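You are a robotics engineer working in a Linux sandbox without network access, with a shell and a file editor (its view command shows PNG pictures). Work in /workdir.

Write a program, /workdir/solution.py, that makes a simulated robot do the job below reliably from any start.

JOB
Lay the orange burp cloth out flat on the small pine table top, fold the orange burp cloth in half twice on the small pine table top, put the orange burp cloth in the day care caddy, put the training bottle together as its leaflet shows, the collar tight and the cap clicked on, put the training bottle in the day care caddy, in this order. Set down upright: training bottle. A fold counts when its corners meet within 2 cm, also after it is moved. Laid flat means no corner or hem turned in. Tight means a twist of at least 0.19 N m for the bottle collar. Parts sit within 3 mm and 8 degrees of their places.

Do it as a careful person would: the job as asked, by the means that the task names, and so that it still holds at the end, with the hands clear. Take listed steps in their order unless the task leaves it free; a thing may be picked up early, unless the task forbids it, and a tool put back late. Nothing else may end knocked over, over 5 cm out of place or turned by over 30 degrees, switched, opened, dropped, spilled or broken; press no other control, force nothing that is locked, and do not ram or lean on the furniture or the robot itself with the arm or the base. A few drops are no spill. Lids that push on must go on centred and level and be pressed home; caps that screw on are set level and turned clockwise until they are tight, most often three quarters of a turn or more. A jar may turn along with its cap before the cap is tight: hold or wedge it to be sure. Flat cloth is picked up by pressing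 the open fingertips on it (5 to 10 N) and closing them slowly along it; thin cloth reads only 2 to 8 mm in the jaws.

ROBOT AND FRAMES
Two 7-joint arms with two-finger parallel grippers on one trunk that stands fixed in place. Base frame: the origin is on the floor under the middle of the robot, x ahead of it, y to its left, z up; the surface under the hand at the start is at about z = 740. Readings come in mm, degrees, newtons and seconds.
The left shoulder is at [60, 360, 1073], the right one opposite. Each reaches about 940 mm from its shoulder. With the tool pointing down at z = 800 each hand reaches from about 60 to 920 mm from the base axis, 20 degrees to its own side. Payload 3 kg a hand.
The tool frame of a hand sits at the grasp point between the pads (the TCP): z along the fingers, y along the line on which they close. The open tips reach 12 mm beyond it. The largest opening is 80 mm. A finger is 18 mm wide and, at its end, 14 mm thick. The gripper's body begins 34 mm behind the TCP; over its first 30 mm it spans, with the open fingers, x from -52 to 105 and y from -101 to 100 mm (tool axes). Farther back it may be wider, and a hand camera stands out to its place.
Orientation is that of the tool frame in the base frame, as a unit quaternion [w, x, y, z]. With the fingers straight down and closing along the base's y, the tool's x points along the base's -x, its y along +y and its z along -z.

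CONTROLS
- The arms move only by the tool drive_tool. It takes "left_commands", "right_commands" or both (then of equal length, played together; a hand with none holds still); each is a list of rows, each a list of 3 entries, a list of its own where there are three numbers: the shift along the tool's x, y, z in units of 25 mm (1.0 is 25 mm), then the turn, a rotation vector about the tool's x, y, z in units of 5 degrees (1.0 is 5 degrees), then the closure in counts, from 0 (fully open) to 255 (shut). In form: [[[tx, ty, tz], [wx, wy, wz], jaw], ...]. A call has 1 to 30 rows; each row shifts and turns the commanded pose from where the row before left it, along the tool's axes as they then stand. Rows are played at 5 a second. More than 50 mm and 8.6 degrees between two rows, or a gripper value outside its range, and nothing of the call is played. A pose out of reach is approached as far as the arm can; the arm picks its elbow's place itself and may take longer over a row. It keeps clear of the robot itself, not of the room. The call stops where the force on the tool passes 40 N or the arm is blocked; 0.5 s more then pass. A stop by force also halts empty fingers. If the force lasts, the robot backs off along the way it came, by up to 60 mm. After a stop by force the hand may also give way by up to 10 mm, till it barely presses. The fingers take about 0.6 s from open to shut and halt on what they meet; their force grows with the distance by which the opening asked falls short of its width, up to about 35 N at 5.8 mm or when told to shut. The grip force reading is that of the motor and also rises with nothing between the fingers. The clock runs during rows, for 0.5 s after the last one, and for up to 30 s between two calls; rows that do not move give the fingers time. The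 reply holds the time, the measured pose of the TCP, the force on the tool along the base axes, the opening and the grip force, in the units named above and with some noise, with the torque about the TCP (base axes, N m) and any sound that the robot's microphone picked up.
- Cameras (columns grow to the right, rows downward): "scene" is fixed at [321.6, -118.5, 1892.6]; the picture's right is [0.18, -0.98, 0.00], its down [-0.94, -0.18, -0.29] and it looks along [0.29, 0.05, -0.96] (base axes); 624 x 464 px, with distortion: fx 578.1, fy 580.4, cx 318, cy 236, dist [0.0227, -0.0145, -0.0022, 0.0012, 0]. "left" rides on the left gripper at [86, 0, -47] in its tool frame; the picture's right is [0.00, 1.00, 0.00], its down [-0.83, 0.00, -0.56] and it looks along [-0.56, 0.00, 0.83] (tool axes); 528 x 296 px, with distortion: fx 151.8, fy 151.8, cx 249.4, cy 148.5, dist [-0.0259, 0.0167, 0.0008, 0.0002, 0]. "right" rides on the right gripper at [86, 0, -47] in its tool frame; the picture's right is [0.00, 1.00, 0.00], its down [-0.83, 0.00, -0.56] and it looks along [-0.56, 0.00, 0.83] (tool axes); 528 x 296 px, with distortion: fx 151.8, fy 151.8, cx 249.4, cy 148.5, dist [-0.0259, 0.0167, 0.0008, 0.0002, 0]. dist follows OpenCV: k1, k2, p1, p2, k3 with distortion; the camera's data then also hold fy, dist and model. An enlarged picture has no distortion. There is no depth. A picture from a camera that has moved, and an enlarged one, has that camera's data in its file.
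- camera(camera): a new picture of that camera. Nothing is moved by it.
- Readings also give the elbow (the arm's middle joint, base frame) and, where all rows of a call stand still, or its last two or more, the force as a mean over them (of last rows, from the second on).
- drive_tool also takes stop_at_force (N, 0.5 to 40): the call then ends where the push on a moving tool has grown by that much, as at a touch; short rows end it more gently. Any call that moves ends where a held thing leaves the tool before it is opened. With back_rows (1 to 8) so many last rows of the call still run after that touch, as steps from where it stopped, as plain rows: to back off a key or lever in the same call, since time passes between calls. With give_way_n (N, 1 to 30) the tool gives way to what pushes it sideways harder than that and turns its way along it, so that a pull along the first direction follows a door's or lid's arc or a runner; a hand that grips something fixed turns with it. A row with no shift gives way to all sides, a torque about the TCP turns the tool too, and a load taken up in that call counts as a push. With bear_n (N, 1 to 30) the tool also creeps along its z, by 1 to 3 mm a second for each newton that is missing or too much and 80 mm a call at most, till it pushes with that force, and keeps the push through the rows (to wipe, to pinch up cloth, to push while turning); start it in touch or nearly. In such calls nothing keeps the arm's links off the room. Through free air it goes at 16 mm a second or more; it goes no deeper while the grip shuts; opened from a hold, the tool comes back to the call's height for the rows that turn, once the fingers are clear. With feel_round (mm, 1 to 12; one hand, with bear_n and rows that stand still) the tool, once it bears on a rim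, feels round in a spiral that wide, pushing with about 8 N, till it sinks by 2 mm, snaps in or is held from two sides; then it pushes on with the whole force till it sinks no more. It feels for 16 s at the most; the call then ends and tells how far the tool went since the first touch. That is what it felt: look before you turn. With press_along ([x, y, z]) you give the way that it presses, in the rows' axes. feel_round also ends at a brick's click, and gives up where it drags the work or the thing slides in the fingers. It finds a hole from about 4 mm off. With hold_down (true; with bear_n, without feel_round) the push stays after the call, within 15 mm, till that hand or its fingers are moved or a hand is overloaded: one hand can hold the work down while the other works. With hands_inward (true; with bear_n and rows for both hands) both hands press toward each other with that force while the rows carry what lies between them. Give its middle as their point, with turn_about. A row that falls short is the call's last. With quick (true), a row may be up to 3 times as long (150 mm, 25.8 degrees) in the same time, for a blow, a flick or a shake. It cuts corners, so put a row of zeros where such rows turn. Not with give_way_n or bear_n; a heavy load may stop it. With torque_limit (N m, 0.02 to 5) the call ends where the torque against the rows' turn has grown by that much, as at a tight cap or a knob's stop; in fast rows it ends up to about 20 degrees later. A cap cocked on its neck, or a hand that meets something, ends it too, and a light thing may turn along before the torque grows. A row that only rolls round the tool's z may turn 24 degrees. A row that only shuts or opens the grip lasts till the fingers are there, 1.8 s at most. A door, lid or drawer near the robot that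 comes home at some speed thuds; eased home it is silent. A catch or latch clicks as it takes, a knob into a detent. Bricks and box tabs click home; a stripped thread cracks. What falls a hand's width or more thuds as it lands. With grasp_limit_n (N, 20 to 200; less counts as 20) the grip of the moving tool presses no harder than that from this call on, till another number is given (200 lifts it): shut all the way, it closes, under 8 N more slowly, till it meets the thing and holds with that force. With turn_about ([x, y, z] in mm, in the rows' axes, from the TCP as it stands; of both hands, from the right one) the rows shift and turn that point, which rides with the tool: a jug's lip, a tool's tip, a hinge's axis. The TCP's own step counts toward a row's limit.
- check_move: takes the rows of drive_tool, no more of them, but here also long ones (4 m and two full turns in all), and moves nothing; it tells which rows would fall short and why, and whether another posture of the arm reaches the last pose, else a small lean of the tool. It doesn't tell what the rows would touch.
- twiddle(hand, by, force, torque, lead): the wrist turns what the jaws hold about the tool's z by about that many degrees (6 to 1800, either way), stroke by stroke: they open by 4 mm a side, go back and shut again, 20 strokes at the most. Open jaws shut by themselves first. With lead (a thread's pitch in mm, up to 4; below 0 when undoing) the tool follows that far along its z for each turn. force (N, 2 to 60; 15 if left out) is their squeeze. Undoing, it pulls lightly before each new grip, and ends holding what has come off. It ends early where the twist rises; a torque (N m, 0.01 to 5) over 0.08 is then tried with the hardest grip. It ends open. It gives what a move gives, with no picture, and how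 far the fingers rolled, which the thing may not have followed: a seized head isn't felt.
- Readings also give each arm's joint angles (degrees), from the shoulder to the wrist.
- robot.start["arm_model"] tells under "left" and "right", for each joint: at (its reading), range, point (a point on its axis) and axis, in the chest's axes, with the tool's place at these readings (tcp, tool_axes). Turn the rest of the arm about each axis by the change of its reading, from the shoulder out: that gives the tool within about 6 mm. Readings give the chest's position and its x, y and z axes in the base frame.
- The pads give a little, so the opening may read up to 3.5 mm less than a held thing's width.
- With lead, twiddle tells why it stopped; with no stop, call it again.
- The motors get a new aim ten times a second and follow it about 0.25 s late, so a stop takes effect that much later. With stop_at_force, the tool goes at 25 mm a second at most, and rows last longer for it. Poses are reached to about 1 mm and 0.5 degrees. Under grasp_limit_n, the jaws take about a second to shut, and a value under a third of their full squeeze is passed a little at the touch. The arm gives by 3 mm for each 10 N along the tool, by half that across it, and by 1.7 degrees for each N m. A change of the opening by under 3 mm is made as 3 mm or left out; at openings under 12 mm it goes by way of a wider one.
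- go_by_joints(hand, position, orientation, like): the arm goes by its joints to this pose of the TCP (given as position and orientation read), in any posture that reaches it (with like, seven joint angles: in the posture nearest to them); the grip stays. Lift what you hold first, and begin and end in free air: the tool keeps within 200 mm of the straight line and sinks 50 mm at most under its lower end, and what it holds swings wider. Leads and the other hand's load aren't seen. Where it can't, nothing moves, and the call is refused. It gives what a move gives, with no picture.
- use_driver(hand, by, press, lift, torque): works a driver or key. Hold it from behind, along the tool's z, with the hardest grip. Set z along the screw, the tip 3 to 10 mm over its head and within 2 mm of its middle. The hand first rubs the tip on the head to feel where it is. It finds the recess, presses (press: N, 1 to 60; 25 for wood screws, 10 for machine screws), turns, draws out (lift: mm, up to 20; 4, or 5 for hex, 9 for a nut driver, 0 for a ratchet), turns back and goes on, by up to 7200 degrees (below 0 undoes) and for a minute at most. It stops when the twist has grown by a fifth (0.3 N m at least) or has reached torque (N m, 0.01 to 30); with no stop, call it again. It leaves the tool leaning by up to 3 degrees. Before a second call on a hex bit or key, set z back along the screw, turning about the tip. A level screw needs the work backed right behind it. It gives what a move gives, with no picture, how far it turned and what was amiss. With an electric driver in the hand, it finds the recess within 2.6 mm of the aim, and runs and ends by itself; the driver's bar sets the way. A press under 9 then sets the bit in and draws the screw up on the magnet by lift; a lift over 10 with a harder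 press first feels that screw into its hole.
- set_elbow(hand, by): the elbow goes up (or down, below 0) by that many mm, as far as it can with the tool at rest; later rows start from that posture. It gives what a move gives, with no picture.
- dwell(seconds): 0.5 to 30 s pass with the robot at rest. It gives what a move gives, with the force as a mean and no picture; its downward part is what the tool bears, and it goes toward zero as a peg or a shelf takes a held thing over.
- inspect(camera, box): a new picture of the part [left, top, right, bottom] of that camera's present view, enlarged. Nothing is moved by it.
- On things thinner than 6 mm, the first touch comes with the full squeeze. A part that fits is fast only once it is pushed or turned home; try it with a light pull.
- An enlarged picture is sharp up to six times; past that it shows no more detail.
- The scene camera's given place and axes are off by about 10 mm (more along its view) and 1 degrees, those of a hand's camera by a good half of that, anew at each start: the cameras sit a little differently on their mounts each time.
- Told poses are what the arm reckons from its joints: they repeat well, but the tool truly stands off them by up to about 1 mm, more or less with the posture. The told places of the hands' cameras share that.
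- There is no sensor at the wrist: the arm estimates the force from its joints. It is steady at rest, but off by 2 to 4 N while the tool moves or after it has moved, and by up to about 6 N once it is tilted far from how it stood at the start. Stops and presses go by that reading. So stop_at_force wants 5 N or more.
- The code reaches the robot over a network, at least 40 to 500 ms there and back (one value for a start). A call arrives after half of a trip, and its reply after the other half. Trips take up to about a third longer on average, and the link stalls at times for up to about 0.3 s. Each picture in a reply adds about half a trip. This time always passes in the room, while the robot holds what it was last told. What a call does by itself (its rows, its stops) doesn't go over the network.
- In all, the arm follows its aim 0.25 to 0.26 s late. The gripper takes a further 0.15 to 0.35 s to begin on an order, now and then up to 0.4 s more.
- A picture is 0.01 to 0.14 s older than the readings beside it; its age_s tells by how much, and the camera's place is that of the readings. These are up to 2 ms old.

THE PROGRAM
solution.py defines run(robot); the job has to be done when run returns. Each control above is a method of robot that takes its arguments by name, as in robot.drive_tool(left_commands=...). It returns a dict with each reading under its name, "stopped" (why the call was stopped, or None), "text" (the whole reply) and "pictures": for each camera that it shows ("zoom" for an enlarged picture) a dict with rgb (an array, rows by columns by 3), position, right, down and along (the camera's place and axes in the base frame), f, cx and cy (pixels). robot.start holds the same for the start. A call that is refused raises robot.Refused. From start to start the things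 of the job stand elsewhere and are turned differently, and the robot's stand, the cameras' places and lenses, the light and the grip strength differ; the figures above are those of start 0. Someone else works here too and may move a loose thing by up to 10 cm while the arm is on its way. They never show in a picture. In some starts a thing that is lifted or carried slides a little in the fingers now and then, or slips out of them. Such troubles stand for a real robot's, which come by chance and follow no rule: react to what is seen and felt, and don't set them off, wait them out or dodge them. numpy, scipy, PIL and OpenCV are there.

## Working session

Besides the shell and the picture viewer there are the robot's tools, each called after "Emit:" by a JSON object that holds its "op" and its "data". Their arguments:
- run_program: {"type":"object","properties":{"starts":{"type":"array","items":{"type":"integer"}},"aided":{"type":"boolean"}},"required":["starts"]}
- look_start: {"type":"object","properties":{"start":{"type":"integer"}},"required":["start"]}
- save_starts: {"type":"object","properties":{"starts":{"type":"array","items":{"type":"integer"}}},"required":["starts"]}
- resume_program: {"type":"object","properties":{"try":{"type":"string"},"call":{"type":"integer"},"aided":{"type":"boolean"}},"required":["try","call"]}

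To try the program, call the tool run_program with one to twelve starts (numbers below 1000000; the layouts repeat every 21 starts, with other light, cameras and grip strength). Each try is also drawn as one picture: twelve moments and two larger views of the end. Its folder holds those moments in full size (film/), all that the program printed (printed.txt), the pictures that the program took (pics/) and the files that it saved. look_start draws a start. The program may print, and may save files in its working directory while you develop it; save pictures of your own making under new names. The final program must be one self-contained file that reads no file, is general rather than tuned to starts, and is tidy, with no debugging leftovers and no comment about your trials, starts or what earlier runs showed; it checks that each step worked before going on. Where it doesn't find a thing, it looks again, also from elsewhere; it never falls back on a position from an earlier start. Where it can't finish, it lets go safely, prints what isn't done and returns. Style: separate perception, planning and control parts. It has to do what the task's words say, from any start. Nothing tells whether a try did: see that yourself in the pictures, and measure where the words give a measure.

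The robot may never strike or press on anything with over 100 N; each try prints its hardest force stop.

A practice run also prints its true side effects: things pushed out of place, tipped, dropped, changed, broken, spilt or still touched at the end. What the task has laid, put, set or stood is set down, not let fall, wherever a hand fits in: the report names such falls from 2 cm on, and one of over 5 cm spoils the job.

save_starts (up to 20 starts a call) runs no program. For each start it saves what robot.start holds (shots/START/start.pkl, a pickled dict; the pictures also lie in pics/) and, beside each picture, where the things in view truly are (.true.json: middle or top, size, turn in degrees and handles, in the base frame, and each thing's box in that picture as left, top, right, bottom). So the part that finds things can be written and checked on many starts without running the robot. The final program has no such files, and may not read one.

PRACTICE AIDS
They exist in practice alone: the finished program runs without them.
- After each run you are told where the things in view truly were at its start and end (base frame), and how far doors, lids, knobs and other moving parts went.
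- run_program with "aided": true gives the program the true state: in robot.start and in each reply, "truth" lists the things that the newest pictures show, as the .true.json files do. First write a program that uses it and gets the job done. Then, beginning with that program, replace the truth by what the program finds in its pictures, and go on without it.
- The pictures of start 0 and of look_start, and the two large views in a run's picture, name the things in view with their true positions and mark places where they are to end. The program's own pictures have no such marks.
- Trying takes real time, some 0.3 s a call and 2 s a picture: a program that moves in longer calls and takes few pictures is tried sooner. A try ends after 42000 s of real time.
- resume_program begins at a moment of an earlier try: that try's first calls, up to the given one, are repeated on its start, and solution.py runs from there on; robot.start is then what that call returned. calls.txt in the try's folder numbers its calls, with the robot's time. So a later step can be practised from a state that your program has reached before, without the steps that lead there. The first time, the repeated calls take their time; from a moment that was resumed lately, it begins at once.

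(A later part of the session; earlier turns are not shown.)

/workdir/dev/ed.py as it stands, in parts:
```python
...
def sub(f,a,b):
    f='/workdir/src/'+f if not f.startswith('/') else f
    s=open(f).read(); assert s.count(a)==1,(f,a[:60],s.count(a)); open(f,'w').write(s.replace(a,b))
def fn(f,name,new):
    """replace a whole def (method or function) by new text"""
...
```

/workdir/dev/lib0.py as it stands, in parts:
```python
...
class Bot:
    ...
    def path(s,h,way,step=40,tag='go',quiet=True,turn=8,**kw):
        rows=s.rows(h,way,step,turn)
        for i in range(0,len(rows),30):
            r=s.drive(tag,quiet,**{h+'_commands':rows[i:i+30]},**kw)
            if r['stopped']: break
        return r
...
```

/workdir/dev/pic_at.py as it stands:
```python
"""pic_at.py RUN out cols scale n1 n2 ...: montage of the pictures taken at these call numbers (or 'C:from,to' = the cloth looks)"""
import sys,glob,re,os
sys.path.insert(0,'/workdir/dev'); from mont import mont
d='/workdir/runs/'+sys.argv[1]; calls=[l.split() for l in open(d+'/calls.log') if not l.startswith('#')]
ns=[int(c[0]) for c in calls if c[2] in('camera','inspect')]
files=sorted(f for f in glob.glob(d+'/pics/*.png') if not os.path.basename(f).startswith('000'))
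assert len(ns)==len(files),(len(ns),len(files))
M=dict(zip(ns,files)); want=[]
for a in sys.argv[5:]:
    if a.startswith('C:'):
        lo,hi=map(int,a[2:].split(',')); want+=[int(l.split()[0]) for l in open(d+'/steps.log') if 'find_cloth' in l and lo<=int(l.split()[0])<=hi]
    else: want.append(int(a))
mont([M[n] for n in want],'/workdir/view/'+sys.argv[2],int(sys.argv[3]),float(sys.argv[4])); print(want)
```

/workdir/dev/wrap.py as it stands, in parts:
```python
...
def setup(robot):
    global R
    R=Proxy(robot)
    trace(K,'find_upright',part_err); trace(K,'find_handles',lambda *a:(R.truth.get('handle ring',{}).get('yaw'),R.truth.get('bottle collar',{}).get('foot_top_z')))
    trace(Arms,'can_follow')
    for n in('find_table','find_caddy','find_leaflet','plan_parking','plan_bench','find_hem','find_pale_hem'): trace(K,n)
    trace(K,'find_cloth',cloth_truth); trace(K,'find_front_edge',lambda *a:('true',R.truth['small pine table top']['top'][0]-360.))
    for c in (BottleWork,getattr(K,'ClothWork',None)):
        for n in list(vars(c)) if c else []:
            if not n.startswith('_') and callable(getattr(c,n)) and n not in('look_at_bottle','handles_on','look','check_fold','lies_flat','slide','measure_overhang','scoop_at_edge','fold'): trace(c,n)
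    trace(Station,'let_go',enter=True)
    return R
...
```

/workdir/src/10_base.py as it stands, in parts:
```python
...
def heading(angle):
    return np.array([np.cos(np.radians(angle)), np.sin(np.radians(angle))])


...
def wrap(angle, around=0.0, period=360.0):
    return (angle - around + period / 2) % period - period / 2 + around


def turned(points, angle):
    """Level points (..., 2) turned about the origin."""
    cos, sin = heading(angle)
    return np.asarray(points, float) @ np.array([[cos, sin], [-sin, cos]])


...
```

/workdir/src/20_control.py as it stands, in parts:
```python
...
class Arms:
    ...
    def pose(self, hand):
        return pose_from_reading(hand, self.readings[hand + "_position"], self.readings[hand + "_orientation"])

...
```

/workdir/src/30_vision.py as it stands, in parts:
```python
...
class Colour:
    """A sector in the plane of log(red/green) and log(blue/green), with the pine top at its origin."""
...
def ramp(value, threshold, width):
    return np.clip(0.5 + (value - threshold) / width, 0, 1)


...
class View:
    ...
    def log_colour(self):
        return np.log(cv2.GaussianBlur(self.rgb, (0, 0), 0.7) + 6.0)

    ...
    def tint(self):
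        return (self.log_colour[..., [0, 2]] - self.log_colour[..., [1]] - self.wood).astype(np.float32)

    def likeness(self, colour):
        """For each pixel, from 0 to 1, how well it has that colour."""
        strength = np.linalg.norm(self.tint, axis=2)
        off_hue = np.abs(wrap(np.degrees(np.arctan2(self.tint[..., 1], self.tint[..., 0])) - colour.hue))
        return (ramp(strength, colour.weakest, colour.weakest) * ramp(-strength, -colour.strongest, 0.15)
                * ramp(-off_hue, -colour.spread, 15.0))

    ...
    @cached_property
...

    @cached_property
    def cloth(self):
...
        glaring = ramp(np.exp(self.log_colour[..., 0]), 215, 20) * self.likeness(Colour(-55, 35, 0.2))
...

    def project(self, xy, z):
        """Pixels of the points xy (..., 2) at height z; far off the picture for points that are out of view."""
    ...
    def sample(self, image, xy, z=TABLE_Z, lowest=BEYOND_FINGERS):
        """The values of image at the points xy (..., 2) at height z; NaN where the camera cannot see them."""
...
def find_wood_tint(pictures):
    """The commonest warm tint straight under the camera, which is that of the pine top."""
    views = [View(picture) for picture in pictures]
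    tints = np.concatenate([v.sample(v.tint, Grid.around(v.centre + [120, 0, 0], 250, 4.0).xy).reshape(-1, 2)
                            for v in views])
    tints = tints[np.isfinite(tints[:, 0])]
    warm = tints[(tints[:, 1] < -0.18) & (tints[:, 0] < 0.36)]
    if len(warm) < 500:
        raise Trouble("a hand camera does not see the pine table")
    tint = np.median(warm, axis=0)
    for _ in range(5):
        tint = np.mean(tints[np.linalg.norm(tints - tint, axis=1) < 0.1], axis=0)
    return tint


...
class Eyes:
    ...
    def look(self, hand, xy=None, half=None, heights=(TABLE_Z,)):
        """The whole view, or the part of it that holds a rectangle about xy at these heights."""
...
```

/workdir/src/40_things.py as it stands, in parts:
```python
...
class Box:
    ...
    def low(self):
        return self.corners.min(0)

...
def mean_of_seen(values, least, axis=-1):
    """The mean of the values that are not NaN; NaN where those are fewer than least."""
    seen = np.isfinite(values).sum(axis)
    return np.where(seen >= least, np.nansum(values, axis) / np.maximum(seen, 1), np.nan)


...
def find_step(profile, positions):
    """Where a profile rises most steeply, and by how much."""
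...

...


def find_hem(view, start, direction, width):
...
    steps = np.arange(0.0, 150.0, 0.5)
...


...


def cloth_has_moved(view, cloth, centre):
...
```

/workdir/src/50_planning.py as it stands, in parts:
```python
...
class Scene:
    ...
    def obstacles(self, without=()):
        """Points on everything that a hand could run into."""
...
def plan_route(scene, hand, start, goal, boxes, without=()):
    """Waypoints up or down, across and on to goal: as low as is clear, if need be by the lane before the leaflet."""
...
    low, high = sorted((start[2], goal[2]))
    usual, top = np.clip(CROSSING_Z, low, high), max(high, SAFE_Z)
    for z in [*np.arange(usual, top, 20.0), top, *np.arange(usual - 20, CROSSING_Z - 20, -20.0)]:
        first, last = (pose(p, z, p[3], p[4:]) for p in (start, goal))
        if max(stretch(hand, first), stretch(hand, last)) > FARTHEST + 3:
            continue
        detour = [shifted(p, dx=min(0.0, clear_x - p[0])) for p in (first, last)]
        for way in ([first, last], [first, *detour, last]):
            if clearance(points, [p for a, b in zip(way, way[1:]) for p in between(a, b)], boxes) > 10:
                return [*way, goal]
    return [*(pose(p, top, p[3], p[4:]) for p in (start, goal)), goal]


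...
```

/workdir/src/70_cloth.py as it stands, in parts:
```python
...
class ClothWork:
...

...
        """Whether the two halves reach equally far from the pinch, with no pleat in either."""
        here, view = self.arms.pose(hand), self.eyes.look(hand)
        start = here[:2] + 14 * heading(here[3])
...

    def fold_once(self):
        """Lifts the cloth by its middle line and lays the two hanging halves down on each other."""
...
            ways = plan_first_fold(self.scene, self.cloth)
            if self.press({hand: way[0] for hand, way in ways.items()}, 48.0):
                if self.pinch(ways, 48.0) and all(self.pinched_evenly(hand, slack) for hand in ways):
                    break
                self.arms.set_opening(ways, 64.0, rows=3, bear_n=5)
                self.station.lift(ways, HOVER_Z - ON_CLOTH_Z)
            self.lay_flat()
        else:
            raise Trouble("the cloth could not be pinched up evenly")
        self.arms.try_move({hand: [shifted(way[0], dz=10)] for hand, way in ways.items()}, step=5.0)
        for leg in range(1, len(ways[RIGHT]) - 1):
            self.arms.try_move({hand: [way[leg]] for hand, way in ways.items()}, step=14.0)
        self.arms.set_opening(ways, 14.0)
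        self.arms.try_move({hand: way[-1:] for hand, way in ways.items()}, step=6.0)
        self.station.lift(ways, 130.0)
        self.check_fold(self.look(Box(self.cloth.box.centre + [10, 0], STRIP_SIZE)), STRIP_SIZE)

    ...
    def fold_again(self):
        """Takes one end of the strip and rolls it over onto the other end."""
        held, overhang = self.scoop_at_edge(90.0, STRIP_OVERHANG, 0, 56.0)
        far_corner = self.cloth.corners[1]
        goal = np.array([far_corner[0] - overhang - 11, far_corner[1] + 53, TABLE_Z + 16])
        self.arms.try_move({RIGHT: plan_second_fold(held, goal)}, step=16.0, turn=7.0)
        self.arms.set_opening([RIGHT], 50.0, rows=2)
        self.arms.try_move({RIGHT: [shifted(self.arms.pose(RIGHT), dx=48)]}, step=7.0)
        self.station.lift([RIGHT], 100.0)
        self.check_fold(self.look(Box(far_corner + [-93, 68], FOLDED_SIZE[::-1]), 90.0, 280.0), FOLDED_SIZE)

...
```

```bash
cd /workdir; python - <<'E'
import sys; sys.path.insert(0,'dev')
from ed import *
fn('30_vision.py','cloth','''
    def redness(self):
        """For each pixel, how much redder it is than pine and than anything grey."""
        return self.tint[..., 0] + 0.38 * self.tint[..., 1]

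    @cached_property
    def cloth(self):
        """For each pixel, from 0 to 1, how well it looks like the cloth, whatever its sheen."""
        reddish = ramp(self.redness, 0.095, 0.08) * ramp(-self.redness, -0.5, 0.1)
        glaring = ramp(np.exp(self.log_colour[..., 0]), 215, 20) * self.likeness(Colour(-55, 35, 0.2))
        return np.maximum(reddish * ramp(-self.tint[..., 1], -0.28, 0.1), glaring)
''')
fn('40_things.py','find_hem','''
def lane(start, direction, steps, width):
    """Points in lines side by side that run from start in a direction, (lines, steps, 2)."""
    return start + turned(np.stack(np.meshgrid(steps, np.arange(-width / 2, width / 2, 0.5)), -1), direction)


def find_hem(view, start, direction, width):
    """How far the cloth reaches from start in a direction, as a mean over a lane of that width."""
    steps = np.arange(0.0, 150.0, 0.5)
    seen = view.sample(view.cloth, lane(start, direction, steps, width), TABLE_Z + 2, WHOLE_PICTURE)
    return np.mean((ndimage.binary_opening(np.nan_to_num(seen) > 0.5, iterations=2) * steps).max(1))


def find_pale_hem(view, start, direction):
    """How far the cloth reaches where a low view makes it pale: to the steepest fall of its redness."""
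    steps = np.arange(30.0, 150.0)
    seen = view.sample(view.redness.clip(-0.03, 0.17), lane(start, direction, steps, 16.0), TABLE_Z + 2, WHOLE_PICTURE)
    return find_step(-mean_of_seen(seen, 8, axis=0), steps)[0]
''')
fn('70_cloth.py','pinched_evenly','''
    def pinched_evenly(self, hand, slack):
        """Whether the two halves reach equally far from the pinch, with no pleat in either."""
        here, view = self.arms.pose(hand), self.eyes.look(hand)
        start = here[:2] + 14 * heading(here[3])
        near, far = (find_pale_hem(view, start, self.cloth.box.yaw + turn) for turn in (180.0, 0.0))
        return near + far > 229 - slack and abs(far - near - 6) < 8 + slack
''')
sub('70_cloth.py','''        for _ in range(5):
            ways = plan_first_fold''','''        for slack in (0.0, 0.0, 1.5, 3.0, 4.5, 6.0):
            ways = plan_first_fold''')
sub('70_cloth.py','self.pinched_evenly(hand) for','self.pinched_evenly(hand, slack) for')
sub('70_cloth.py','far_corner[0] - overhang - 14,','far_corner[0] - overhang - 11,')
sub('50_planning.py','points, lane = scene.obstacles(without), scene.leaflet.low[0] - 130','points, clear_x = scene.obstacles(without), scene.leaflet.low[0] - 130')
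sub('50_planning.py','min(0.0, lane - p[0])','min(0.0, clear_x - p[0])')
sub('/workdir/dev/wrap.py',"'plan_bench','find_hem')","'plan_bench','find_hem','find_pale_hem')")
E
sed -n '/def redness/,/glaring)/p' src/30_vision.py; grep -n -B2 "def redness" src/30_vision.py; cat dev/st.sh dev/folds.sh dev/bl.sh; dev/use.sh whole; python -c "
import sys; sys.path.insert(0,'dev'); import wrap"
```

```text
    def redness(self):
        """For each pixel, how much redder it is than pine and than anything grey."""
        return self.tint[..., 0] + 0.38 * self.tint[..., 1]

    @cached_property
    def cloth(self):
        """For each pixel, from 0 to 1, how well it looks like the cloth, whatever its sheen."""
        reddish = ramp(self.redness, 0.095, 0.08) * ramp(-self.redness, -0.5, 0.1)
        glaring = ramp(np.exp(self.log_colour[..., 0]), 215, 20) * self.likeness(Colour(-55, 35, 0.2))
        return np.maximum(reddish * ramp(-self.tint[..., 1], -0.28, 0.1), glaring)
76-
77-    @cached_property
78:    def redness(self):
#!/bin/bash
# st.sh run from-pattern [exclude-regex]
for d in /workdir/runs/$1*; do echo "== $(basename $d)"; sed -n "/${2:-KEEP cleared}/,\$p" $d/steps.log | grep -Ev "press |KEEP|${3:-zzzz}" | sed -E 's/find_cloth \[[^]]*\] (\[[^]]*\]|450.00) (750.00 )?-> /C /' | cut -c1-${W:-200}; done
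#!/bin/bash
# fold statistics: true corners after fold 1, fold 2 and packing
for d in /workdir/runs/$1*; do python3 - $d <<'P'
import sys,re,json,numpy as np
L=open(sys.argv[1]+'/steps.log').read().split('\n'); out=[]; last=None; hems=[]; pulls=0; edge=0
for l in L:
    m=re.search(r'TRUE (\S+) top',l)
    if m: last=np.array(json.loads(m.group(1)))[:,:2]; area=l.split('-> ')[1].split()[0]
    if 'find_hem' in l and ' 16.00' in l: hems.append(float(l.split()[-1]))
    if 'press 0' in l: pulls+=1
    if 'press 78' in l: edge+=1
    if 'KEEP flat' in l: out.append(f'pulls {pulls} area {area}')
    if 'KEEP fold1' in l: out.append('hem%s f1 R%+d L%+d'%([int(b-a) for a,b in zip(hems[::2],hems[1::2])],last[1,0]-last[0,0],last[2,0]-last[3,0]))
    g=lambda:int(max(np.linalg.norm(last[i]-last[j]) for i in range(4) for j in range(i)))
    if 'KEEP fold2' in l: out.append('slides %d f2 %s g%d'%(edge,str((last[1:]-last[0]).tolist()).replace(' ',''),g())); edge=0
    if 'KEEP packed' in l: out.append('slides %d packed g%d'%(edge,g()))
print(sys.argv[1].split('/')[-1],*out)
P
done
#!/bin/bash
# bl.sh RUN [from] [exclude]: compact bottle log
for d in /workdir/runs/$1*; do echo "== $(basename $d)"; sed -n "/${2:-.}/,\$p" $d/steps.log | grep -Ev "KEEP|${3:-zzzz}" | sed -E 's/(find_upright .*\)) \[[^]]*\] \[[^]]*\] (2.00 )?->/\1 ->/; s/find_upright/U/; s/find_handles \[[^]]*\]/H/; s/\.00//g; s/  +/ /g; s/find_cloth \[[^]]*\] (\[[^]]*\]|450) (750 )?-> /C /' | cut -c1-${W:-150}; done
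```

```bash
cd /workdir; sed -i "s/if 'find_hem' in l and ' 16.00' in l: hems/if 'find_pale_hem' in l: hems/" dev/folds.sh
```

```text
(no output)
```

Emit:
{"op": "run_program", "data": {"starts": [218,217,223,227,219,221], "aided": true}}

```text
start 218: the program ran to its end; ended at 391 s after 239 calls; force stops 0; side effects: none; picture: runs/113_start218/film.png
truly, at the start (base frame, mm): orange burp cloth middle [720.0, -158.0, 751.0], its own corners [[638.0, -267.0, 741.0], [879.0, -307.0, 746.0], [805.0, -46.0, 741.0], [561.0, -10.0, 742.0]], 60% lying open; small pine table top top [810.0, -133.0, 740.0], turned 90.0 degrees; day caddy top [670.0, -445.0, 744.0], turned -90.0 degrees; training bottle middle [792.0, 252.0, 789.0], turned -177.0 degrees; name band middle [716.0, 108.0, 749.0], turned 138.0 degrees; handle ring middle [508.0, 159.0, 757.0], turned -93.0 degrees; air vent middle [554.0, 281.0, 751.0], turned 30.0 degrees; bottle nipple middle [613.0, 128.0, 758.0], turned 6.0 degrees; bottle collar middle [646.0, 210.0, 752.0], turned -45.0 degrees; travel cap middle [815.0, 132.0, 761.0], turned 134.0 degrees; day care caddy middle [670.0, -445.0, 770.0], turned -90.0 degrees; lemon bar middle [600.0, 432.0, 754.0], turned -89.0 degrees; chocolate chip blondie middle [710.0, 432.0, 754.0], turned -93.0 degrees; bottle leaflet middle [995.0, -149.0, 873.0], turned -94.0 degrees; small baking sheet middle [655.0, 470.0, 746.0], turned -90.0 degrees
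truly, at the end (base frame, mm): orange burp cloth middle [719.0, -113.0, 743.0], its own corners [[810.0, -176.0, 741.0], [812.0, -174.0, 741.0], [802.0, -171.0, 749.0], [814.0, -176.0, 746.0]], 28% lying open; small pine table top top [810.0, -133.0, 740.0], turned 90.0 degrees; day caddy top [670.0, -445.0, 744.0], turned -90.0 degrees; training bottle middle [792.0, 252.0, 789.0], turned -177.0 degrees; name band middle [714.0, 132.0, 749.0], turned 109.0 degrees; handle ring middle [508.0, 159.0, 757.0], turned -93.0 degrees; air vent middle [554.0, 281.0, 751.0], turned 30.0 degrees; bottle nipple middle [613.0, 128.0, 758.0], turned 6.0 degrees; bottle collar middle [646.0, 210.0, 752.0], turned -45.0 degrees; travel cap middle [815.0, 132.0, 761.0], turned 134.0 degrees; bottle leaflet middle [995.0, -149.0, 873.0], turned -94.0 degrees; lemon bar middle [600.0, 432.0, 754.0], turned -89.0 degrees; fudge brownie middle [600.0, 507.0, 754.0], turned -87.0 degrees; small baking sheet middle [655.0, 470.0, 746.0], turned -90.0 degrees
Stopped: a hand did not get where it was sent (out of reach).
Not done: fold the cloth in half twice; put the cloth in the caddy; put the bottle together; put the bottle in the caddy.

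start 217: the program ran to its end; ended at 483 s after 322 calls; force stops 0; side effects: none; picture: runs/113_start217/film.png
truly, at the start (base frame, mm): orange burp cloth middle [543.0, -96.0, 751.0], its own corners [[462.0, -207.0, 741.0], [704.0, -242.0, 746.0], [626.0, 17.0, 741.0], [382.0, 50.0, 742.0]], 60% lying open; small pine table top top [710.0, -82.0, 740.0], turned 90.0 degrees; day caddy top [570.0, -395.0, 744.0], turned -90.0 degrees; training bottle middle [619.0, 233.0, 789.0], turned -97.0 degrees; name band middle [771.0, 39.0, 749.0], turned 101.0 degrees; handle ring middle [464.0, 280.0, 757.0], turned 34.0 degrees; air vent middle [587.0, 312.0, 751.0], turned -27.0 degrees; bottle nipple middle [442.0, 156.0, 758.0], turned -13.0 degrees; bottle collar middle [780.0, 288.0, 752.0], turned -25.0 degrees; travel cap middle [682.0, 316.0, 761.0], turned 10.0 degrees; chocolate chip blondie middle [610.0, 483.0, 754.0], turned -93.0 degrees; day care caddy middle [570.0, -395.0, 770.0], turned -90.0 degrees; lemon bar middle [500.0, 483.0, 754.0], turned -89.0 degrees; small baking sheet middle [555.0, 520.0, 746.0], turned -90.0 degrees; raspberry bar middle [610.0, 558.0, 754.0], turned -91.0 degrees; bottle leaflet middle [941.0, -113.0, 873.0], turned -92.0 degrees
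truly, at the end (base frame, mm): orange burp cloth middle [526.0, -110.0, 742.0], its own corners [[713.0, -180.0, 741.0], [714.0, -177.0, 741.0], [342.0, -164.0, 741.0], [343.0, -170.0, 740.0]], 52% lying open; small pine table top top [710.0, -82.0, 740.0], turned 90.0 degrees; day caddy top [570.0, -395.0, 744.0], turned -90.0 degrees; training bottle middle [755.0, 200.0, 789.0], turned -97.0 degrees; name band middle [771.0, 39.0, 749.0], turned 101.0 degrees; handle ring middle [464.0, 280.0, 757.0], turned 34.0 degrees; air vent middle [587.0, 312.0, 751.0], turned -27.0 degrees; bottle nipple middle [415.0, 169.0, 758.0], turned -13.0 degrees; bottle collar middle [780.0, 288.0, 752.0], turned -25.0 degrees; travel cap middle [682.0, 316.0, 761.0], turned 10.0 degrees; day care caddy middle [570.0, -395.0, 770.0], turned -90.0 degrees; lemon bar middle [500.0, 483.0, 754.0], turned -89.0 degrees; fudge brownie middle [500.0, 558.0, 754.0], turned -87.0 degrees; small baking sheet middle [555.0, 520.0, 746.0], turned -90.0 degrees; chocolate chip blondie middle [610.0, 483.0, 754.0], turned -93.0 degrees; raspberry bar middle [610.0, 558.0, 754.0], turned -91.0 degrees
Stopped: the cloth could not be brought to the table's edge.
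Not done: fold the cloth in half twice; put the cloth in the caddy; put the bottle together; put the bottle in the caddy.

start 223: the program ran to its end; ended at 1020 s after 626 calls; force stops 0; side effects: none; picture: runs/113_start223/film.png
truly, at the start (base frame, mm): orange burp cloth middle [556.0, -43.0, 751.0], its own corners [[452.0, -134.0, 744.0], [684.0, -219.0, 746.0], [660.0, 51.0, 741.0], [428.0, 133.0, 742.0]], 60% lying open; small pine table top top [710.0, -32.0, 740.0], turned 90.0 degrees; day caddy top [570.0, -345.0, 744.0], turned -90.0 degrees; training bottle middle [569.0, 264.0, 789.0], turned -131.0 degrees; name band middle [652.0, 155.0, 749.0], turned -127.0 degrees; handle ring middle [458.0, 305.0, 757.0], turned -78.0 degrees; air vent middle [766.0, 267.0, 751.0], turned -74.0 degrees; bottle nipple middle [493.0, 175.0, 758.0], turned -95.0 degrees; bottle collar middle [600.0, 369.0, 752.0], turned 12.0 degrees; travel cap middle [763.0, 345.0, 761.0], turned -23.0 degrees; day care caddy middle [570.0, -345.0, 770.0], turned -90.0 degrees; chocolate chip blondie middle [610.0, 533.0, 754.0], turned -93.0 degrees
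truly, at the end (base frame, mm): orange burp cloth middle [582.0, -346.0, 747.0], its own corners [[491.0, -284.0, 746.0], [494.0, -285.0, 745.0], [496.0, -284.0, 748.0], [484.0, -281.0, 746.0]], 27% lying open; small pine table top top [710.0, -32.0, 740.0], turned 90.0 degrees; day caddy top [570.0, -345.0, 744.0], turned -90.0 degrees; training bottle middle [446.0, -349.0, 793.0], turned 123.0 degrees; name band middle [447.0, -348.0, 758.0], turned 14.0 degrees; handle ring middle [446.0, -349.0, 839.0], turned 174.0 degrees; bottle nipple middle [446.0, -349.0, 863.0], turned 168.0 degrees; bottle collar middle [446.0, -349.0, 842.0], turned 95.0 degrees; travel cap middle [446.0, -349.0, 869.0], turned -86.0 degrees; day care caddy middle [570.0, -345.0, 770.0], turned -90.0 degrees; lemon bar middle [500.0, 533.0, 754.0], turned -89.0 degrees; fudge brownie middle [500.0, 608.0, 754.0], turned -87.0 degrees; chocolate chip blondie middle [610.0, 533.0, 754.0], turned -93.0 degrees; small baking sheet middle [555.0, 570.0, 746.0], turned -90.0 degrees
The job is done.

start 227: the program ran to its end; ended at 745 s after 507 calls; force stops 0; side effects: none; picture: runs/113_start227/film.png
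truly, at the start (base frame, mm): orange burp cloth middle [599.0, -58.0, 751.0], its own corners [[517.0, -168.0, 741.0], [760.0, -204.0, 746.0], [682.0, 55.0, 741.0], [438.0, 88.0, 742.0]], 60% lying open; small pine table top top [710.0, -32.0, 740.0], turned 90.0 degrees; day caddy top [570.0, -345.0, 744.0], turned -90.0 degrees; training bottle middle [622.0, 214.0, 789.0], turned 67.0 degrees; name band middle [742.0, 233.0, 749.0], turned -68.0 degrees; handle ring middle [391.0, 377.0, 757.0], turned 31.0 degrees; air vent middle [411.0, 252.0, 751.0], turned -122.0 degrees; bottle nipple middle [876.0, 249.0, 758.0], turned -173.0 degrees; bottle collar middle [511.0, 201.0, 752.0], turned 62.0 degrees; travel cap middle [571.0, 375.0, 761.0], turned 60.0 degrees; lemon bar middle [500.0, 533.0, 754.0], turned -89.0 degrees; chocolate chip blondie middle [610.0, 533.0, 754.0], turned -93.0 degrees; small baking sheet middle [555.0, 570.0, 746.0], turned -90.0 degrees; fudge brownie middle [500.0, 608.0, 754.0], turned -87.0 degrees; day care caddy middle [570.0, -345.0, 770.0], turned -90.0 degrees; raspberry bar middle [610.0, 608.0, 754.0], turned -91.0 degrees
truly, at the end (base frame, mm): orange burp cloth middle [582.0, -347.0, 746.0], its own corners [[487.0, -283.0, 746.0], [487.0, -284.0, 745.0], [502.0, -288.0, 748.0], [492.0, -284.0, 747.0]], 27% lying open; small pine table top top [710.0, -32.0, 740.0], turned 90.0 degrees; day caddy top [570.0, -345.0, 744.0], turned -90.0 degrees; training bottle middle [446.0, -346.0, 793.0], turned 3.0 degrees; name band middle [445.0, -346.0, 758.0], turned -134.0 degrees; handle ring middle [446.0, -346.0, 839.0], turned -179.0 degrees; bottle collar middle [446.0, -346.0, 842.0], turned -27.0 degrees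; travel cap middle [446.0, -346.0, 869.0], turned 31.0 degrees; day care caddy middle [570.0, -345.0, 770.0], turned -90.0 degrees; lemon bar middle [500.0, 533.0, 754.0], turned -89.0 degrees; fudge brownie middle [500.0, 608.0, 754.0], turned -87.0 degrees; chocolate chip blondie middle [610.0, 533.0, 754.0], turned -93.0 degrees; small baking sheet middle [555.0, 570.0, 746.0], turned -90.0 degrees
truly, parts that move: brown pizza box wall top turns from 90 (shut) to 0 (open) degrees: -0 at the start, -0 to -0 on the way, -0 at the end; brown pizza box front wall turns from 90 (shut) to 0 (open) degrees: -0 at the start, -0 to -0 on the way, -0 at the end; brown pizza box right front ear turns from 90 (shut) to 0 (open) degrees: -0 at the start, -0 to -0 on the way, -0 at the end
The job is done.

start 219: the program ran to its end; ended at 92 s after 69 calls; force stops 0; side effects: training bottle was let fall 2 cm into its place; picture: runs/113_start219/film.png
truly, at the start (base frame, mm): orange burp cloth middle [661.0, -59.0, 751.0], its own corners [[574.0, -165.0, 741.0], [816.0, -212.0, 746.0], [749.0, 51.0, 741.0], [506.0, 93.0, 742.0]], 60% lying open; small pine table top top [760.0, -33.0, 740.0], turned 90.0 degrees; day caddy top [620.0, -345.0, 744.0], turned -90.0 degrees; training bottle middle [651.0, 219.0, 789.0], turned -147.0 degrees; name band middle [780.0, 233.0, 749.0], turned 75.0 degrees; handle ring middle [484.0, 297.0, 757.0], turned 98.0 degrees; air vent middle [543.0, 183.0, 751.0], turned 139.0 degrees; bottle nipple middle [569.0, 342.0, 758.0], turned -83.0 degrees; bottle collar middle [667.0, 343.0, 752.0], turned -113.0 degrees; travel cap middle [862.0, 368.0, 761.0], turned 97.0 degrees; day care caddy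 middle [620.0, -345.0, 770.0], turned -90.0 degrees; bottle leaflet middle [953.0, -88.0, 873.0], turned -101.0 degrees; lemon bar middle [550.0, 532.0, 754.0], turned -89.0 degrees
truly, at the end (base frame, mm): orange burp cloth middle [661.0, -59.0, 751.0], its own corners [[574.0, -165.0, 741.0], [816.0, -212.0, 746.0], [749.0, 51.0, 741.0], [506.0, 93.0, 742.0]], 60% lying open; small pine table top top [760.0, -33.0, 740.0], turned 90.0 degrees; day caddy top [620.0, -345.0, 744.0], turned -90.0 degrees; training bottle middle [737.0, 335.0, 770.0], turned 129.0 degrees; name band middle [780.0, 233.0, 749.0], turned 75.0 degrees; handle ring middle [484.0, 297.0, 757.0], turned 98.0 degrees; air vent middle [543.0, 183.0, 751.0], turned 139.0 degrees; bottle nipple middle [569.0, 342.0, 758.0], turned -83.0 degrees; bottle collar middle [667.0, 343.0, 752.0], turned -113.0 degrees; travel cap middle [862.0, 368.0, 761.0], turned 97.0 degrees; day care caddy middle [620.0, -345.0, 770.0], turned -90.0 degrees; lemon bar middle [550.0, 532.0, 754.0], turned -89.0 degrees; fudge brownie middle [550.0, 608.0, 754.0], turned -87.0 degrees; small baking sheet middle [605.0, 570.0, 746.0], turned -90.0 degrees
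Stopped: the bottle was not found standing on the table.
Not done: lay the cloth out flat; fold the cloth in half twice; put the cloth in the caddy; put the bottle together; put the bottle in the caddy.

start 221: the program ran to its end; ended at 74 s after 53 calls; force stops 0; side effects: none; picture: runs/113_start221/film.png
truly, at the start (base frame, mm): orange burp cloth middle [462.0, -102.0, 751.0], its own corners [[378.0, -211.0, 741.0], [620.0, -252.0, 746.0], [548.0, 9.0, 741.0], [304.0, 48.0, 742.0]], 61% lying open; small pine table top top [610.0, -82.0, 740.0], turned 90.0 degrees; day caddy top [470.0, -395.0, 744.0], turned -90.0 degrees; training bottle middle [324.0, 375.0, 789.0], turned -84.0 degrees; name band middle [615.0, 84.0, 749.0], turned -51.0 degrees; handle ring middle [320.0, 225.0, 757.0], turned 69.0 degrees; air vent middle [414.0, 267.0, 751.0], turned 94.0 degrees; bottle nipple middle [486.0, 169.0, 758.0], turned -80.0 degrees; bottle collar middle [490.0, 271.0, 752.0], turned 68.0 degrees; travel cap middle [630.0, 255.0, 761.0], turned -151.0 degrees; bottle leaflet middle [813.0, -128.0, 873.0], turned -88.0 degrees; day care caddy middle [470.0, -395.0, 770.0], turned -90.0 degrees; chocolate chip blondie middle [510.0, 483.0, 754.0], turned -93.0 degrees; lemon bar middle [400.0, 483.0, 754.0], turned -89.0 degrees; small baking sheet middle [455.0, 520.0, 746.0], turned -90.0 degrees; raspberry bar middle [510.0, 558.0, 754.0], turned -91.0 degrees
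truly, at the end (base frame, mm): orange burp cloth middle [462.0, -102.0, 751.0], its own corners [[378.0, -211.0, 741.0], [620.0, -252.0, 746.0], [548.0, 9.0, 741.0], [304.0, 48.0, 742.0]], 61% lying open; small pine table top top [610.0, -82.0, 740.0], turned 90.0 degrees; day caddy top [470.0, -395.0, 744.0], turned -90.0 degrees; training bottle middle [324.0, 375.0, 789.0], turned -84.0 degrees; name band middle [615.0, 84.0, 749.0], turned -51.0 degrees; handle ring middle [320.0, 225.0, 757.0], turned 69.0 degrees; air vent middle [414.0, 267.0, 751.0], turned 94.0 degrees; bottle nipple middle [486.0, 169.0, 758.0], turned -80.0 degrees; bottle collar middle [490.0, 271.0, 752.0], turned 68.0 degrees; travel cap middle [630.0, 255.0, 761.0], turned -151.0 degrees; lemon bar middle [400.0, 483.0, 754.0], turned -89.0 degrees; day care caddy middle [470.0, -395.0, 770.0], turned -90.0 degrees; chocolate chip blondie middle [510.0, 483.0, 754.0], turned -93.0 degrees; small baking sheet middle [455.0, 520.0, 746.0], turned -90.0 degrees; fudge brownie middle [400.0, 558.0, 754.0], turned -87.0 degrees; raspberry bar middle [510.0, 558.0, 754.0], turned -91.0 degrees
Stopped: the bottle was not found standing on the table.
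Not done: lay the cloth out flat; fold the cloth in half twice; put the cloth in the caddy; put the bottle together; put the bottle in the caddy.
```

```bash
cd /workdir; dev/folds.sh 113; echo; tail -12 runs/113_start218/steps.log | cut -c1-260; tail -22 runs/113_start218/calls.log | cut -c1-330; echo; W=230 dev/st.sh 113_start217 "KEEP fold1"; dev/bl.sh 113_start219; dev/bl.sh 113_start221
```

```text
113_start217 pulls 4 area 0.973 hem[2, 8] f1 R+3 L+4
113_start218 pulls 3 area 0.965 hem[4, 5] f1 R+4 L+3
113_start219
113_start221
113_start223 pulls 5 area 0.976 hem[4, 6] f1 R+4 L+6 slides 3 f2 [[1,4],[-4,6],[7,-1]] g13 slides 3 packed g12
113_start227 pulls 4 area 0.970 hem[6, 7] f1 R+3 L+5 slides 1 f2 [[1,3],[-15,4],[-3,-1]] g16 slides 1 packed g15

197 find_front_edge Box[ 809.6 -131.9][720. 935.]0.0 -110.01 -> 450.20 (true 450.00)
197 find_hem [ 510.2 -110. ] 180.00 100.00 -> 71.35
203 press 78.00 -> True
211 find_cloth [ 619.1 -110. ] [235.5 118.1] -> 0.499 Box[ 620.3 -108.2][382.1 144.2]-1.0 [[442,-174],[810,-173],[811,-41],[431,-36]] TRUE [[810,-178,741],[812,-175,741],[439,-170,741],[439,-174,741]] top 755 0.52 gaps [4, 4, 373]
215 find_front_edge Box[ 810.2 -131.9][720. 935.]0.0 -108.16 -> 449.76 (true 450.00)
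215 find_hem [ 509.8 -108.2] 180.00 100.00 -> 74.42
215 turn_to_edge 90.00 14.00 -> 14.42
218 can_follow right ([ 437.9 -118.1  847.8   90.   -25.     0. ] [ 437.9 -118.1  767.8   90.   -25.     0. ] [ 441.9 -118.1  751.9   90.   -25.     0. ] [ 453.9 -118.1  743.9   90.   -25.     0. ] [ 469.9 -118.1  739.    90.   -25.     0. ] [ 472.9 -118.1  76
221 scoop 449.76 -118.09 -> [ 457.3 -118.1  745. ]
229 ! fold_again a hand did not get where it was sent (out of reach)
229 > let_go
239 let_go -> None
# scoop 449.76 -118.09 -> [ 457.3 -118.1  745. ]
222 369.4 drive_tool  r[26] [783.1, -120.5, 764.2] F[-1.2, -0.9, -0.8] Tz-0.01 w2.2 g26.0 E[375, -296, 1132] J[7, 66, 19, 63, -21, 55, -63] ["right joints allow a turn about the tool's z of: [200.0, -150.0]"]
223 371.4 drive_tool  r[2] [783.2, -120.0, 764.3] F[-0.8, -0.9, -0.9] Tz-0.1 w50.2 g0.1 E[375, -296, 1132] J[7, 66, 19, 63, -21, 55, -63] ["right joints allow a turn about the tool's z of: [200.0, -150.0]"]
224 373.5 drive_tool  r[7] [821.7, -120.2, 763.8] F[-0.8, 0.4, -0.1] Tz0.0 w50.2 g0.0 E[369, -265, 1027] J[13, 84, 16, 27, -16, 71, -70] ['right hand out of reach, approached as far as the arm can: row 7 (row 7: the arm is stretched; short by 7.0 mm and 0.0 degrees)', "right joints allow a turn about the tool's z of: [190.0, -14
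225 374.6 drive_tool  r[2] [822.1, -120.5, 773.8] F[-1.1, -1.4, -1.1] Tz-0.14 w50.2 g0.1 E[373, -269, 1052] J[13, 80, 13, 34, -14, 68, -69] ["right joints allow a turn about the tool's z of: [190.0, -140.0]"]
226 376.2 drive_tool  r[4] [821.6, -120.2, 864.3] F[-1.2, -1.1, -0.6] Tz-0.14 w50.2 g0.2 E[371, -276, 1122] J[11, 67, 14, 43, -14, 71, -69] ["right joints allow a turn about the tool's z of: [200.0, -140.0]"]
227 378.0 drive_tool  r[6] [819.3, -121.1, 986.3] F[-0.8, -0.3, -0.3] Tz-0.17 w80.1 g0.1 E[366, -267, 1134] J[13, 65, 14, 29, -12, 87, -70] ['right hand out of reach, approached as far as the arm can: row 4 (row 4: the arm is stretched; short by 29.0 mm and 0.0 degrees)', "right joints allow a turn about the tool's z of: [190.0,
228 378.9 drive_tool  r[3] [817.6, -121.7, 996.9] F[-0.8, -0.9, -1.9] Tz-0.07 w80.1 g0.0 E[367, -264, 1129] J[14, 66, 14, 26, -12, 90, -70] ['right hand out of reach, approached as far as the arm can: row 1 (row 1: the arm is stretched; short by 24.0 mm and 0.0 degrees)', "right joints allow a turn about the tool's z of: [190.0,
229 379.9 drive_tool  r[3] [815.4, -122.1, 1007.9] F[-0.3, -0.3, -0.7] Tz-0.1 w80.1 g0.1 E[364, -266, 1142] J[15, 63, 10, 28, -9, 89, -71] ['right hand out of reach, approached as far as the arm can: row 1 (row 1: the arm is stretched; short by 21.0 mm and 0.0 degrees)', "right joints allow a turn about the tool's z of: [190.0, 
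# ! fold_again a hand did not get where it was sent (out of reach)
# > let_go
230 381.8 drive_tool  l[2] [398.3, 379.2, 1100.0] F[0.2, -1.5, -0.9] Tz-0.13 w14.1 g0.2 E[-78, 358, 1369] ["left joints allow a turn about the tool's z of: [170.0, -270.0]"]
231 382.6 drive_tool  l[1] [400.2, 380.3, 1100.2] F[0.0, -1.9, 0.0] Tz0.07 w14.1 g0.0 E[-76, 358, 1370] ["left joints allow a turn about the tool's z of: [170.0, -270.0]"]
232 383.6 drive_tool  l[1] [400.1, 380.1, 1090.0] F[0.1, -1.2, 1.1] Tz-0.06 w14.1 g0.2 E[-73, 359, 1370] ["left joints allow a turn about the tool's z of: [170.0, -270.0]"]
233 384.5 drive_tool  l[1] [400.0, 380.1, 1090.0] F[0.1, -1.2, 1.0] Tz-0.06 w14.1 g0.0 E[-73, 359, 1370] ["left joints allow a turn about the tool's z of: [170.0, -270.0]"]
234 385.7 drive_tool  r[2] [814.3, -122.1, 1016.5] F[-1.0, -0.9, -1.8] Tz-0.04 w80.1 g0.1 E[365, -265, 1142] J[15, 63, 10, 27, -9, 90, -71] ["right joints allow a turn about the tool's z of: [0.0, 0.0]"]
235 386.6 drive_tool  r[1] [814.3, -122.2, 1016.6] F[-1.0, -0.9, -1.7] Tz-0.03 w80.1 g0.0 E[365, -265, 1142] J[15, 63, 10, 27, -9, 90, -71] ["right joints allow a turn about the tool's z of: [190.0, -140.0]"]
236 387.9 go_by_joints {'hand': 'right'} r[0] [814.3, -122.4, 1016.4] F[-0.5, -0.2, -1.2] Tz0.0 w80.1 g0.0 E[364, -265, 1148] J[16, 62, 7, 29, -6, 89, -71] 
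237 388.8 drive_tool  r[2] [812.9, -123.3, 1021.9] F[-1.4, -0.4, 0.1] Tz-0.08 w80.1 g0.0 E[362, -267, 1153] J[15, 61, 7, 30, -6, 89, -71] ['right hand out of reach, approached as far as the arm can: row 1 (row 1: the arm is stretched; short by 31.0 mm and 0.0 degrees)', "right joints allow a turn about the tool's z of: [190.0, -
238 389.8 drive_tool  r[2] [810.8, -123.6, 1032.9] F[-0.3, -1.8, 0.0] Tz-0.06 w80.1 g0.2 E[363, -265, 1144] J[16, 63, 6, 25, -6, 92, -72] ['right hand out of reach, approached as far as the arm can: row 1 (row 1: the arm is stretched; short by 23.0 mm and 0.0 degrees)', "right joints allow a turn about the tool's z of: [190.0, -
239 390.7 drive_tool  r[2] [809.7, -123.5, 1037.4] F[-0.4, -0.2, -1.1] Tz0.05 w80.1 g0.0 E[364, -265, 1147] J[16, 62, 6, 25, -6, 92, -72] ['right hand out of reach, approached as far as the arm can: row 1 (row 1: the arm is stretched; short by 24.0 mm and 0.0 degrees)', "right joints allow a turn about the tool's z of: [190.0, -
# let_go -> None

== 113_start217
212 C None TRUE [[709,-192,741],[710,-189,741],[337,-127,741],[336,-133,740]] top 756 0.51 gaps [3, 6, 378]
217 C 0.486 Box[ 519.6 -100.1][395.8 146.6]-9.4 [[342,-138],[706,-185],[708,-58],[327,-54]] TRUE [[709,-192,741],[710,-189,741],[337,-127,741],[336,-133,740]] top 756 0.51 gaps [3, 6, 378]
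218 C 0.494 Box[ 529.8 -101. ][379.  148.5]-9.3 [[337,-134],[707,-190],[719,-59],[356,0]] TRUE [[709,-192,741],[710,-189,741],[337,-127,741],[336,-133,740]] top 756 0.51 gaps [3, 6, 378]
223 find_front_edge Box[709.6 -82.6][720. 935.]0.0 -100.95 -> 350.46 (true 350.00)
223 find_hem [ 410.5 -101. ] 180.00 100.00 -> 67.55
239 C 0.499 Box[ 525.5 -108.8][379.  148.6]-5.6 [[341,-157],[708,-188],[721,-54],[344,-20]] TRUE [[709,-189,741],[710,-186,741],[338,-151,741],[338,-156,740]] top 756 0.52 gaps [3, 5, 374]
243 find_front_edge Box[710.5 -82.6][720. 935.]0.0 -108.76 -> 350.23 (true 350.00)
243 find_hem [ 410.2 -108.8] 180.00 100.00 -> 78.01
257 C 0.498 Box[ 527.5 -111. ][382.6 145.2]-3.1 [[349,-170],[711,-185],[722,-51],[342,-30]] TRUE [[713,-186,741],[714,-183,741],[346,-164,741],[347,-169,740]] top 755 0.51 gaps [3, 5, 368]
261 find_front_edge Box[710.2 -82.6][720. 935.]0.0 -111.05 -> 350.37 (true 350.00)
261 find_hem [ 410.4 -111. ] 180.00 100.00 -> 67.05
276 C 0.500 Box[ 526.  -110.5][385.4 144.5]-3.3 [[346,-172],[712,-185],[721,-51],[338,-32]] TRUE [[714,-185,741],[715,-183,741],[345,-164,741],[345,-169,740]] top 755 0.52 gaps [2, 5, 370]
280 find_front_edge Box[710.4 -82.6][720. 935.]0.0 -110.53 -> 350.26 (true 350.00)
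280 find_hem [ 410.3 -110.5] 180.00 100.00 -> 70.62
294 C 0.500 Box[ 524.3 -109.4][382.2 146.6]-2.2 [[345,-171],[711,-179],[718,-45],[338,-30]] TRUE [[713,-180,741],[714,-177,741],[343,-164,741],[343,-169,740]] top 755 0.52 gaps [3, 5, 371]
298 find_front_edge Box[710.3 -82.6][720. 935.]0.0 -109.37 -> 349.94 (true 350.00)
298 find_hem [ 409.9 -109.4] 180.00 100.00 -> 68.72
313 C 0.501 Box[ 523.3 -108.6][382.4 145.7]-2.3 [[345,-171],[711,-179],[717,-45],[335,-32]] TRUE [[713,-180,741],[714,-177,741],[342,-164,741],[343,-170,740]] top 754 0.52 gaps [3, 6, 372]
313 ! turn_to_edge 90.00 14.00 the cloth could not be brought to the table's edge
313 ! fold_again the cloth could not be brought to the table's edge
313 > let_go
322 let_go -> None
== 113_start219
14 find_table (. . . . . . . .) -> Box[758.9 -31.3][720. 935.]0.0
16 find_leaflet Box[758.9 -31.3][720. 935.]0.0 -> Box[956.7 -81.5][192. 420.]-10.8
21 find_caddy Box[758.9 -31.3][720. 935.]0.0 -> Box[ 617.7 -347.3][340. 210.]-0.1
30 U ((bottle 740)) -> ([650.9 220.4] 0.68) (err [-0.1 1.4] tz 740 tilt 0)
30 U ((name band 740)) -> ([779.9 234.9] 0.72) (err [-0.1 1.9] tz 740 tilt 0)
30 U ((handle ring 740)) -> ([483.7 298.7] 0.69) (err [-0.3 1.7] tz 740 tilt 0)
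30 H 740 -> 98 (98 (740 764))
30 U ((air vent 740)) -> ([543.2 185.2] 0.60) (err [0.2 2.2] tz 740 tilt 0)
30 U ((nipple 740)) -> ([567.7 342.9] 0.40) (err [-1.3 0.9] tz 740 tilt 0)
30 U ((collar 740)) -> ([666.4 344.9] 0.58) (err [-0.6 1.9] tz 740 tilt 0)
30 U ((cap 740)) -> ([861.7 370.4] 0.74) (err [-0.3 2.4] tz 740 tilt 0)
34 U ((bottle 740)) -> ([650.9 219.2] 0.82) (err [-0.1 0.2] tz 740 tilt 0)
34 hover_over left bottle (0 7 -7 14 -14 20 -20 27 34) -> [650.9 219.2 832. -88.3 0. -0. ]
38 take left bottle -> [650.9 219.2 832. -88.3 0. -0. ]
38 plan_parking bottle -> [753.9 391.2]
40 ! set_down bottle [753.9 391.2] 0 186.29 something slipped out of a hand
50 U ((bottle 740)) -> ([922.2 101.2] 0.31) (err [ 185.2 -233.8] tz 729 tilt 92)
56 U ((bottle 740)) -> ([723.2 324.4] 0.17) (err [-13.8 -10.6] tz 729 tilt 92)
63 U ((bottle 740)) -> ([925.7 111.2] 0.18) (err [ 188.7 -223.8] tz 729 tilt 92)
63 ! find_dropped left bottle the bottle was not found standing on the table
63 ! shift bottle the bottle was not found standing on the table
63 ! clear_cloth_zone the bottle was not found standing on the table
63 > let_go
69 let_go -> None
== 113_start221
14 find_table (. . . . . . . .) -> Box[611. -83.3][720. 935.]0.0
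16 find_leaflet Box[611. -83.3][720. 935.]0.0 -> Box[ 813.5 -125.5][192. 420.]2.2
22 find_caddy Box[611. -83.3][720. 935.]0.0 -> Box[ 468.1 -397.3][340. 210.]-0.1
31 U ((bottle 740)) -> ([743. 48.7] 0.27) (err [ 419. -326.3] tz 740 tilt 0)
31 U ((name band 740)) -> ([616.3 82.9] 0.70) (err [ 1.3 -1.1] tz 740 tilt 0)
31 U ((handle ring 740)) -> ([320.5 224.2] 0.71) (err [ 0.5 -0.8] tz 740 tilt 0)
31 H 740 -> 68 (69 (740 764))
31 U ((air vent 740)) -> ([415.5 266.4] 0.52) (err [ 1.5 -0.6] tz 740 tilt 0)
31 U ((nipple 740)) -> ([488. 167.7] 0.46) (err [ 2. -1.3] tz 740 tilt 0)
31 U ((collar 740)) -> ([491.5 270.9] 0.56) (err [ 1.5 -0.1] tz 740 tilt 0)
31 U ((cap 740)) -> ([631.3 254.7] 0.63) (err [ 1.3 -0.3] tz 740 tilt 0)
37 U ((bottle 740)) -> ([325.3 370.7] 0.34) (err [ 1.3 -4.3] tz 740 tilt 0)
45 U ((bottle 740)) -> ([736. 9.4] 0.18) (err [ 412. -365.6] tz 740 tilt 0)
45 > let_go
53 let_go -> None
```

```bash
cd /workdir; grep -H "left the tool" runs/*/calls.log | sed -E 's/"(right|left) joints allow[^]]*\]",//g' | cut -c1-250 | tail -40; sed -n '/^3[5-9] \|^4[0-3] /p' runs/113_start219/calls.log | cut -c1-330; python dev/pic_at.py 113_start221 a.jpg 2 1.5 $(grep "inspect" runs/113_start221/calls.log | cut -d' ' -f1 | tr '\n' ' ')
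```

```text
runs/083_start0/calls.log:41 63.4 drive_tool {'grasp_limit_n': 20} l[3] [589.8, 117.3, 830.2] F[-0.9, 0.1, -0.5] Tz0.07 w41.5 g12.7 [ 'stopped in row 1 (left hand): the held thing left the tool; the commanded pose i']
runs/083_start17/calls.log:50 66.0 drive_tool {'grasp_limit_n': 20} l[3] [623.4, 212.2, 830.7] F[-0.6, -0.2, 3.0] Tz0.02 w41.9 g20.1 [ 'stopped in row 2 (left hand): the held thing left the tool; the commanded pose i']
runs/113_start219/calls.log:40 57.0 drive_tool  l[9] [718.3, 330.5, 868.2] F[0.8, 0.0, 0.3] Tz0.19 w21.6 g0.1 E[302, 358, 1290] [ 'stopped in row 6 (left hand): the held thing left the tool; the commanded pose is now the measured one']
35 48.5 drive_tool  l[4] [651.0, 219.2, 853.8] F[-0.1, 0.7, 1.6] Tz0.18 w65.9 g0.0 E[277, 324, 1314] ["left joints allow a turn about the tool's z of: [170.0, -230.0]"]
36 50.2 drive_tool {'stop_at_force': 9.0} l[5] [651.0, 219.6, 832.2] F[0.6, 1.6, -0.4] Tz0.06 w65.9 g0.1 E[287, 323, 1304] ["left joints allow a turn about the tool's z of: [170.0, -230.0]"]
37 52.7 drive_tool {'grasp_limit_n': 20} l[3] [651.1, 219.4, 832.2] F[0.1, 0.9, -0.4] Tz0.06 w41.6 g17.4 E[287, 323, 1304] ["left joints allow a turn about the tool's z of: [170.0, -230.0]"]
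38 53.8 drive_tool  l[2] [651.0, 219.0, 845.8] F[-1.3, 2.8, -0.2] Tz-0.04 w41.6 g17.3 E[280, 322, 1311] ["left joints allow a turn about the tool's z of: [170.0, -230.0]"]
39 54.8 drive_tool  l[1] [650.6, 219.2, 867.5] F[-0.4, 1.8, 0.6] Tz0.0 w41.6 g17.6 E[271, 325, 1320] ["left joints allow a turn about the tool's z of: [170.0, -230.0]"]
40 57.0 drive_tool  l[9] [718.3, 330.5, 868.2] F[0.8, 0.0, 0.3] Tz0.19 w21.6 g0.1 E[302, 358, 1290] ["left joints allow a turn about the tool's z of: [150.0, -240.0]", 'stopped in row 6 (left hand): the held thing left the tool; the commanded pose is now the measured one']
41 58.5 drive_tool  l[1] [718.1, 330.4, 868.3] F[0.6, 0.0, 0.3] Tz0.15 w79.9 g0.0 E[302, 358, 1290] ["left joints allow a turn about the tool's z of: [150.0, -240.0]"]
42 59.6 drive_tool  l[2] [718.1, 330.4, 878.2] F[-0.3, 0.3, -0.3] Tz0.02 w79.9 g0.0 E[299, 359, 1295] ["left joints allow a turn about the tool's z of: [150.0, -240.0]"]
43 60.7 drive_tool  l[2] [718.1, 330.3, 927.4] F[-0.2, 0.9, 0.2] Tz0.02 w79.9 g0.1 E[280, 359, 1312] ["left joints allow a turn about the tool's z of: [150.0, -240.0]"]
[28, 31, 34, 37, 41, 45]
```

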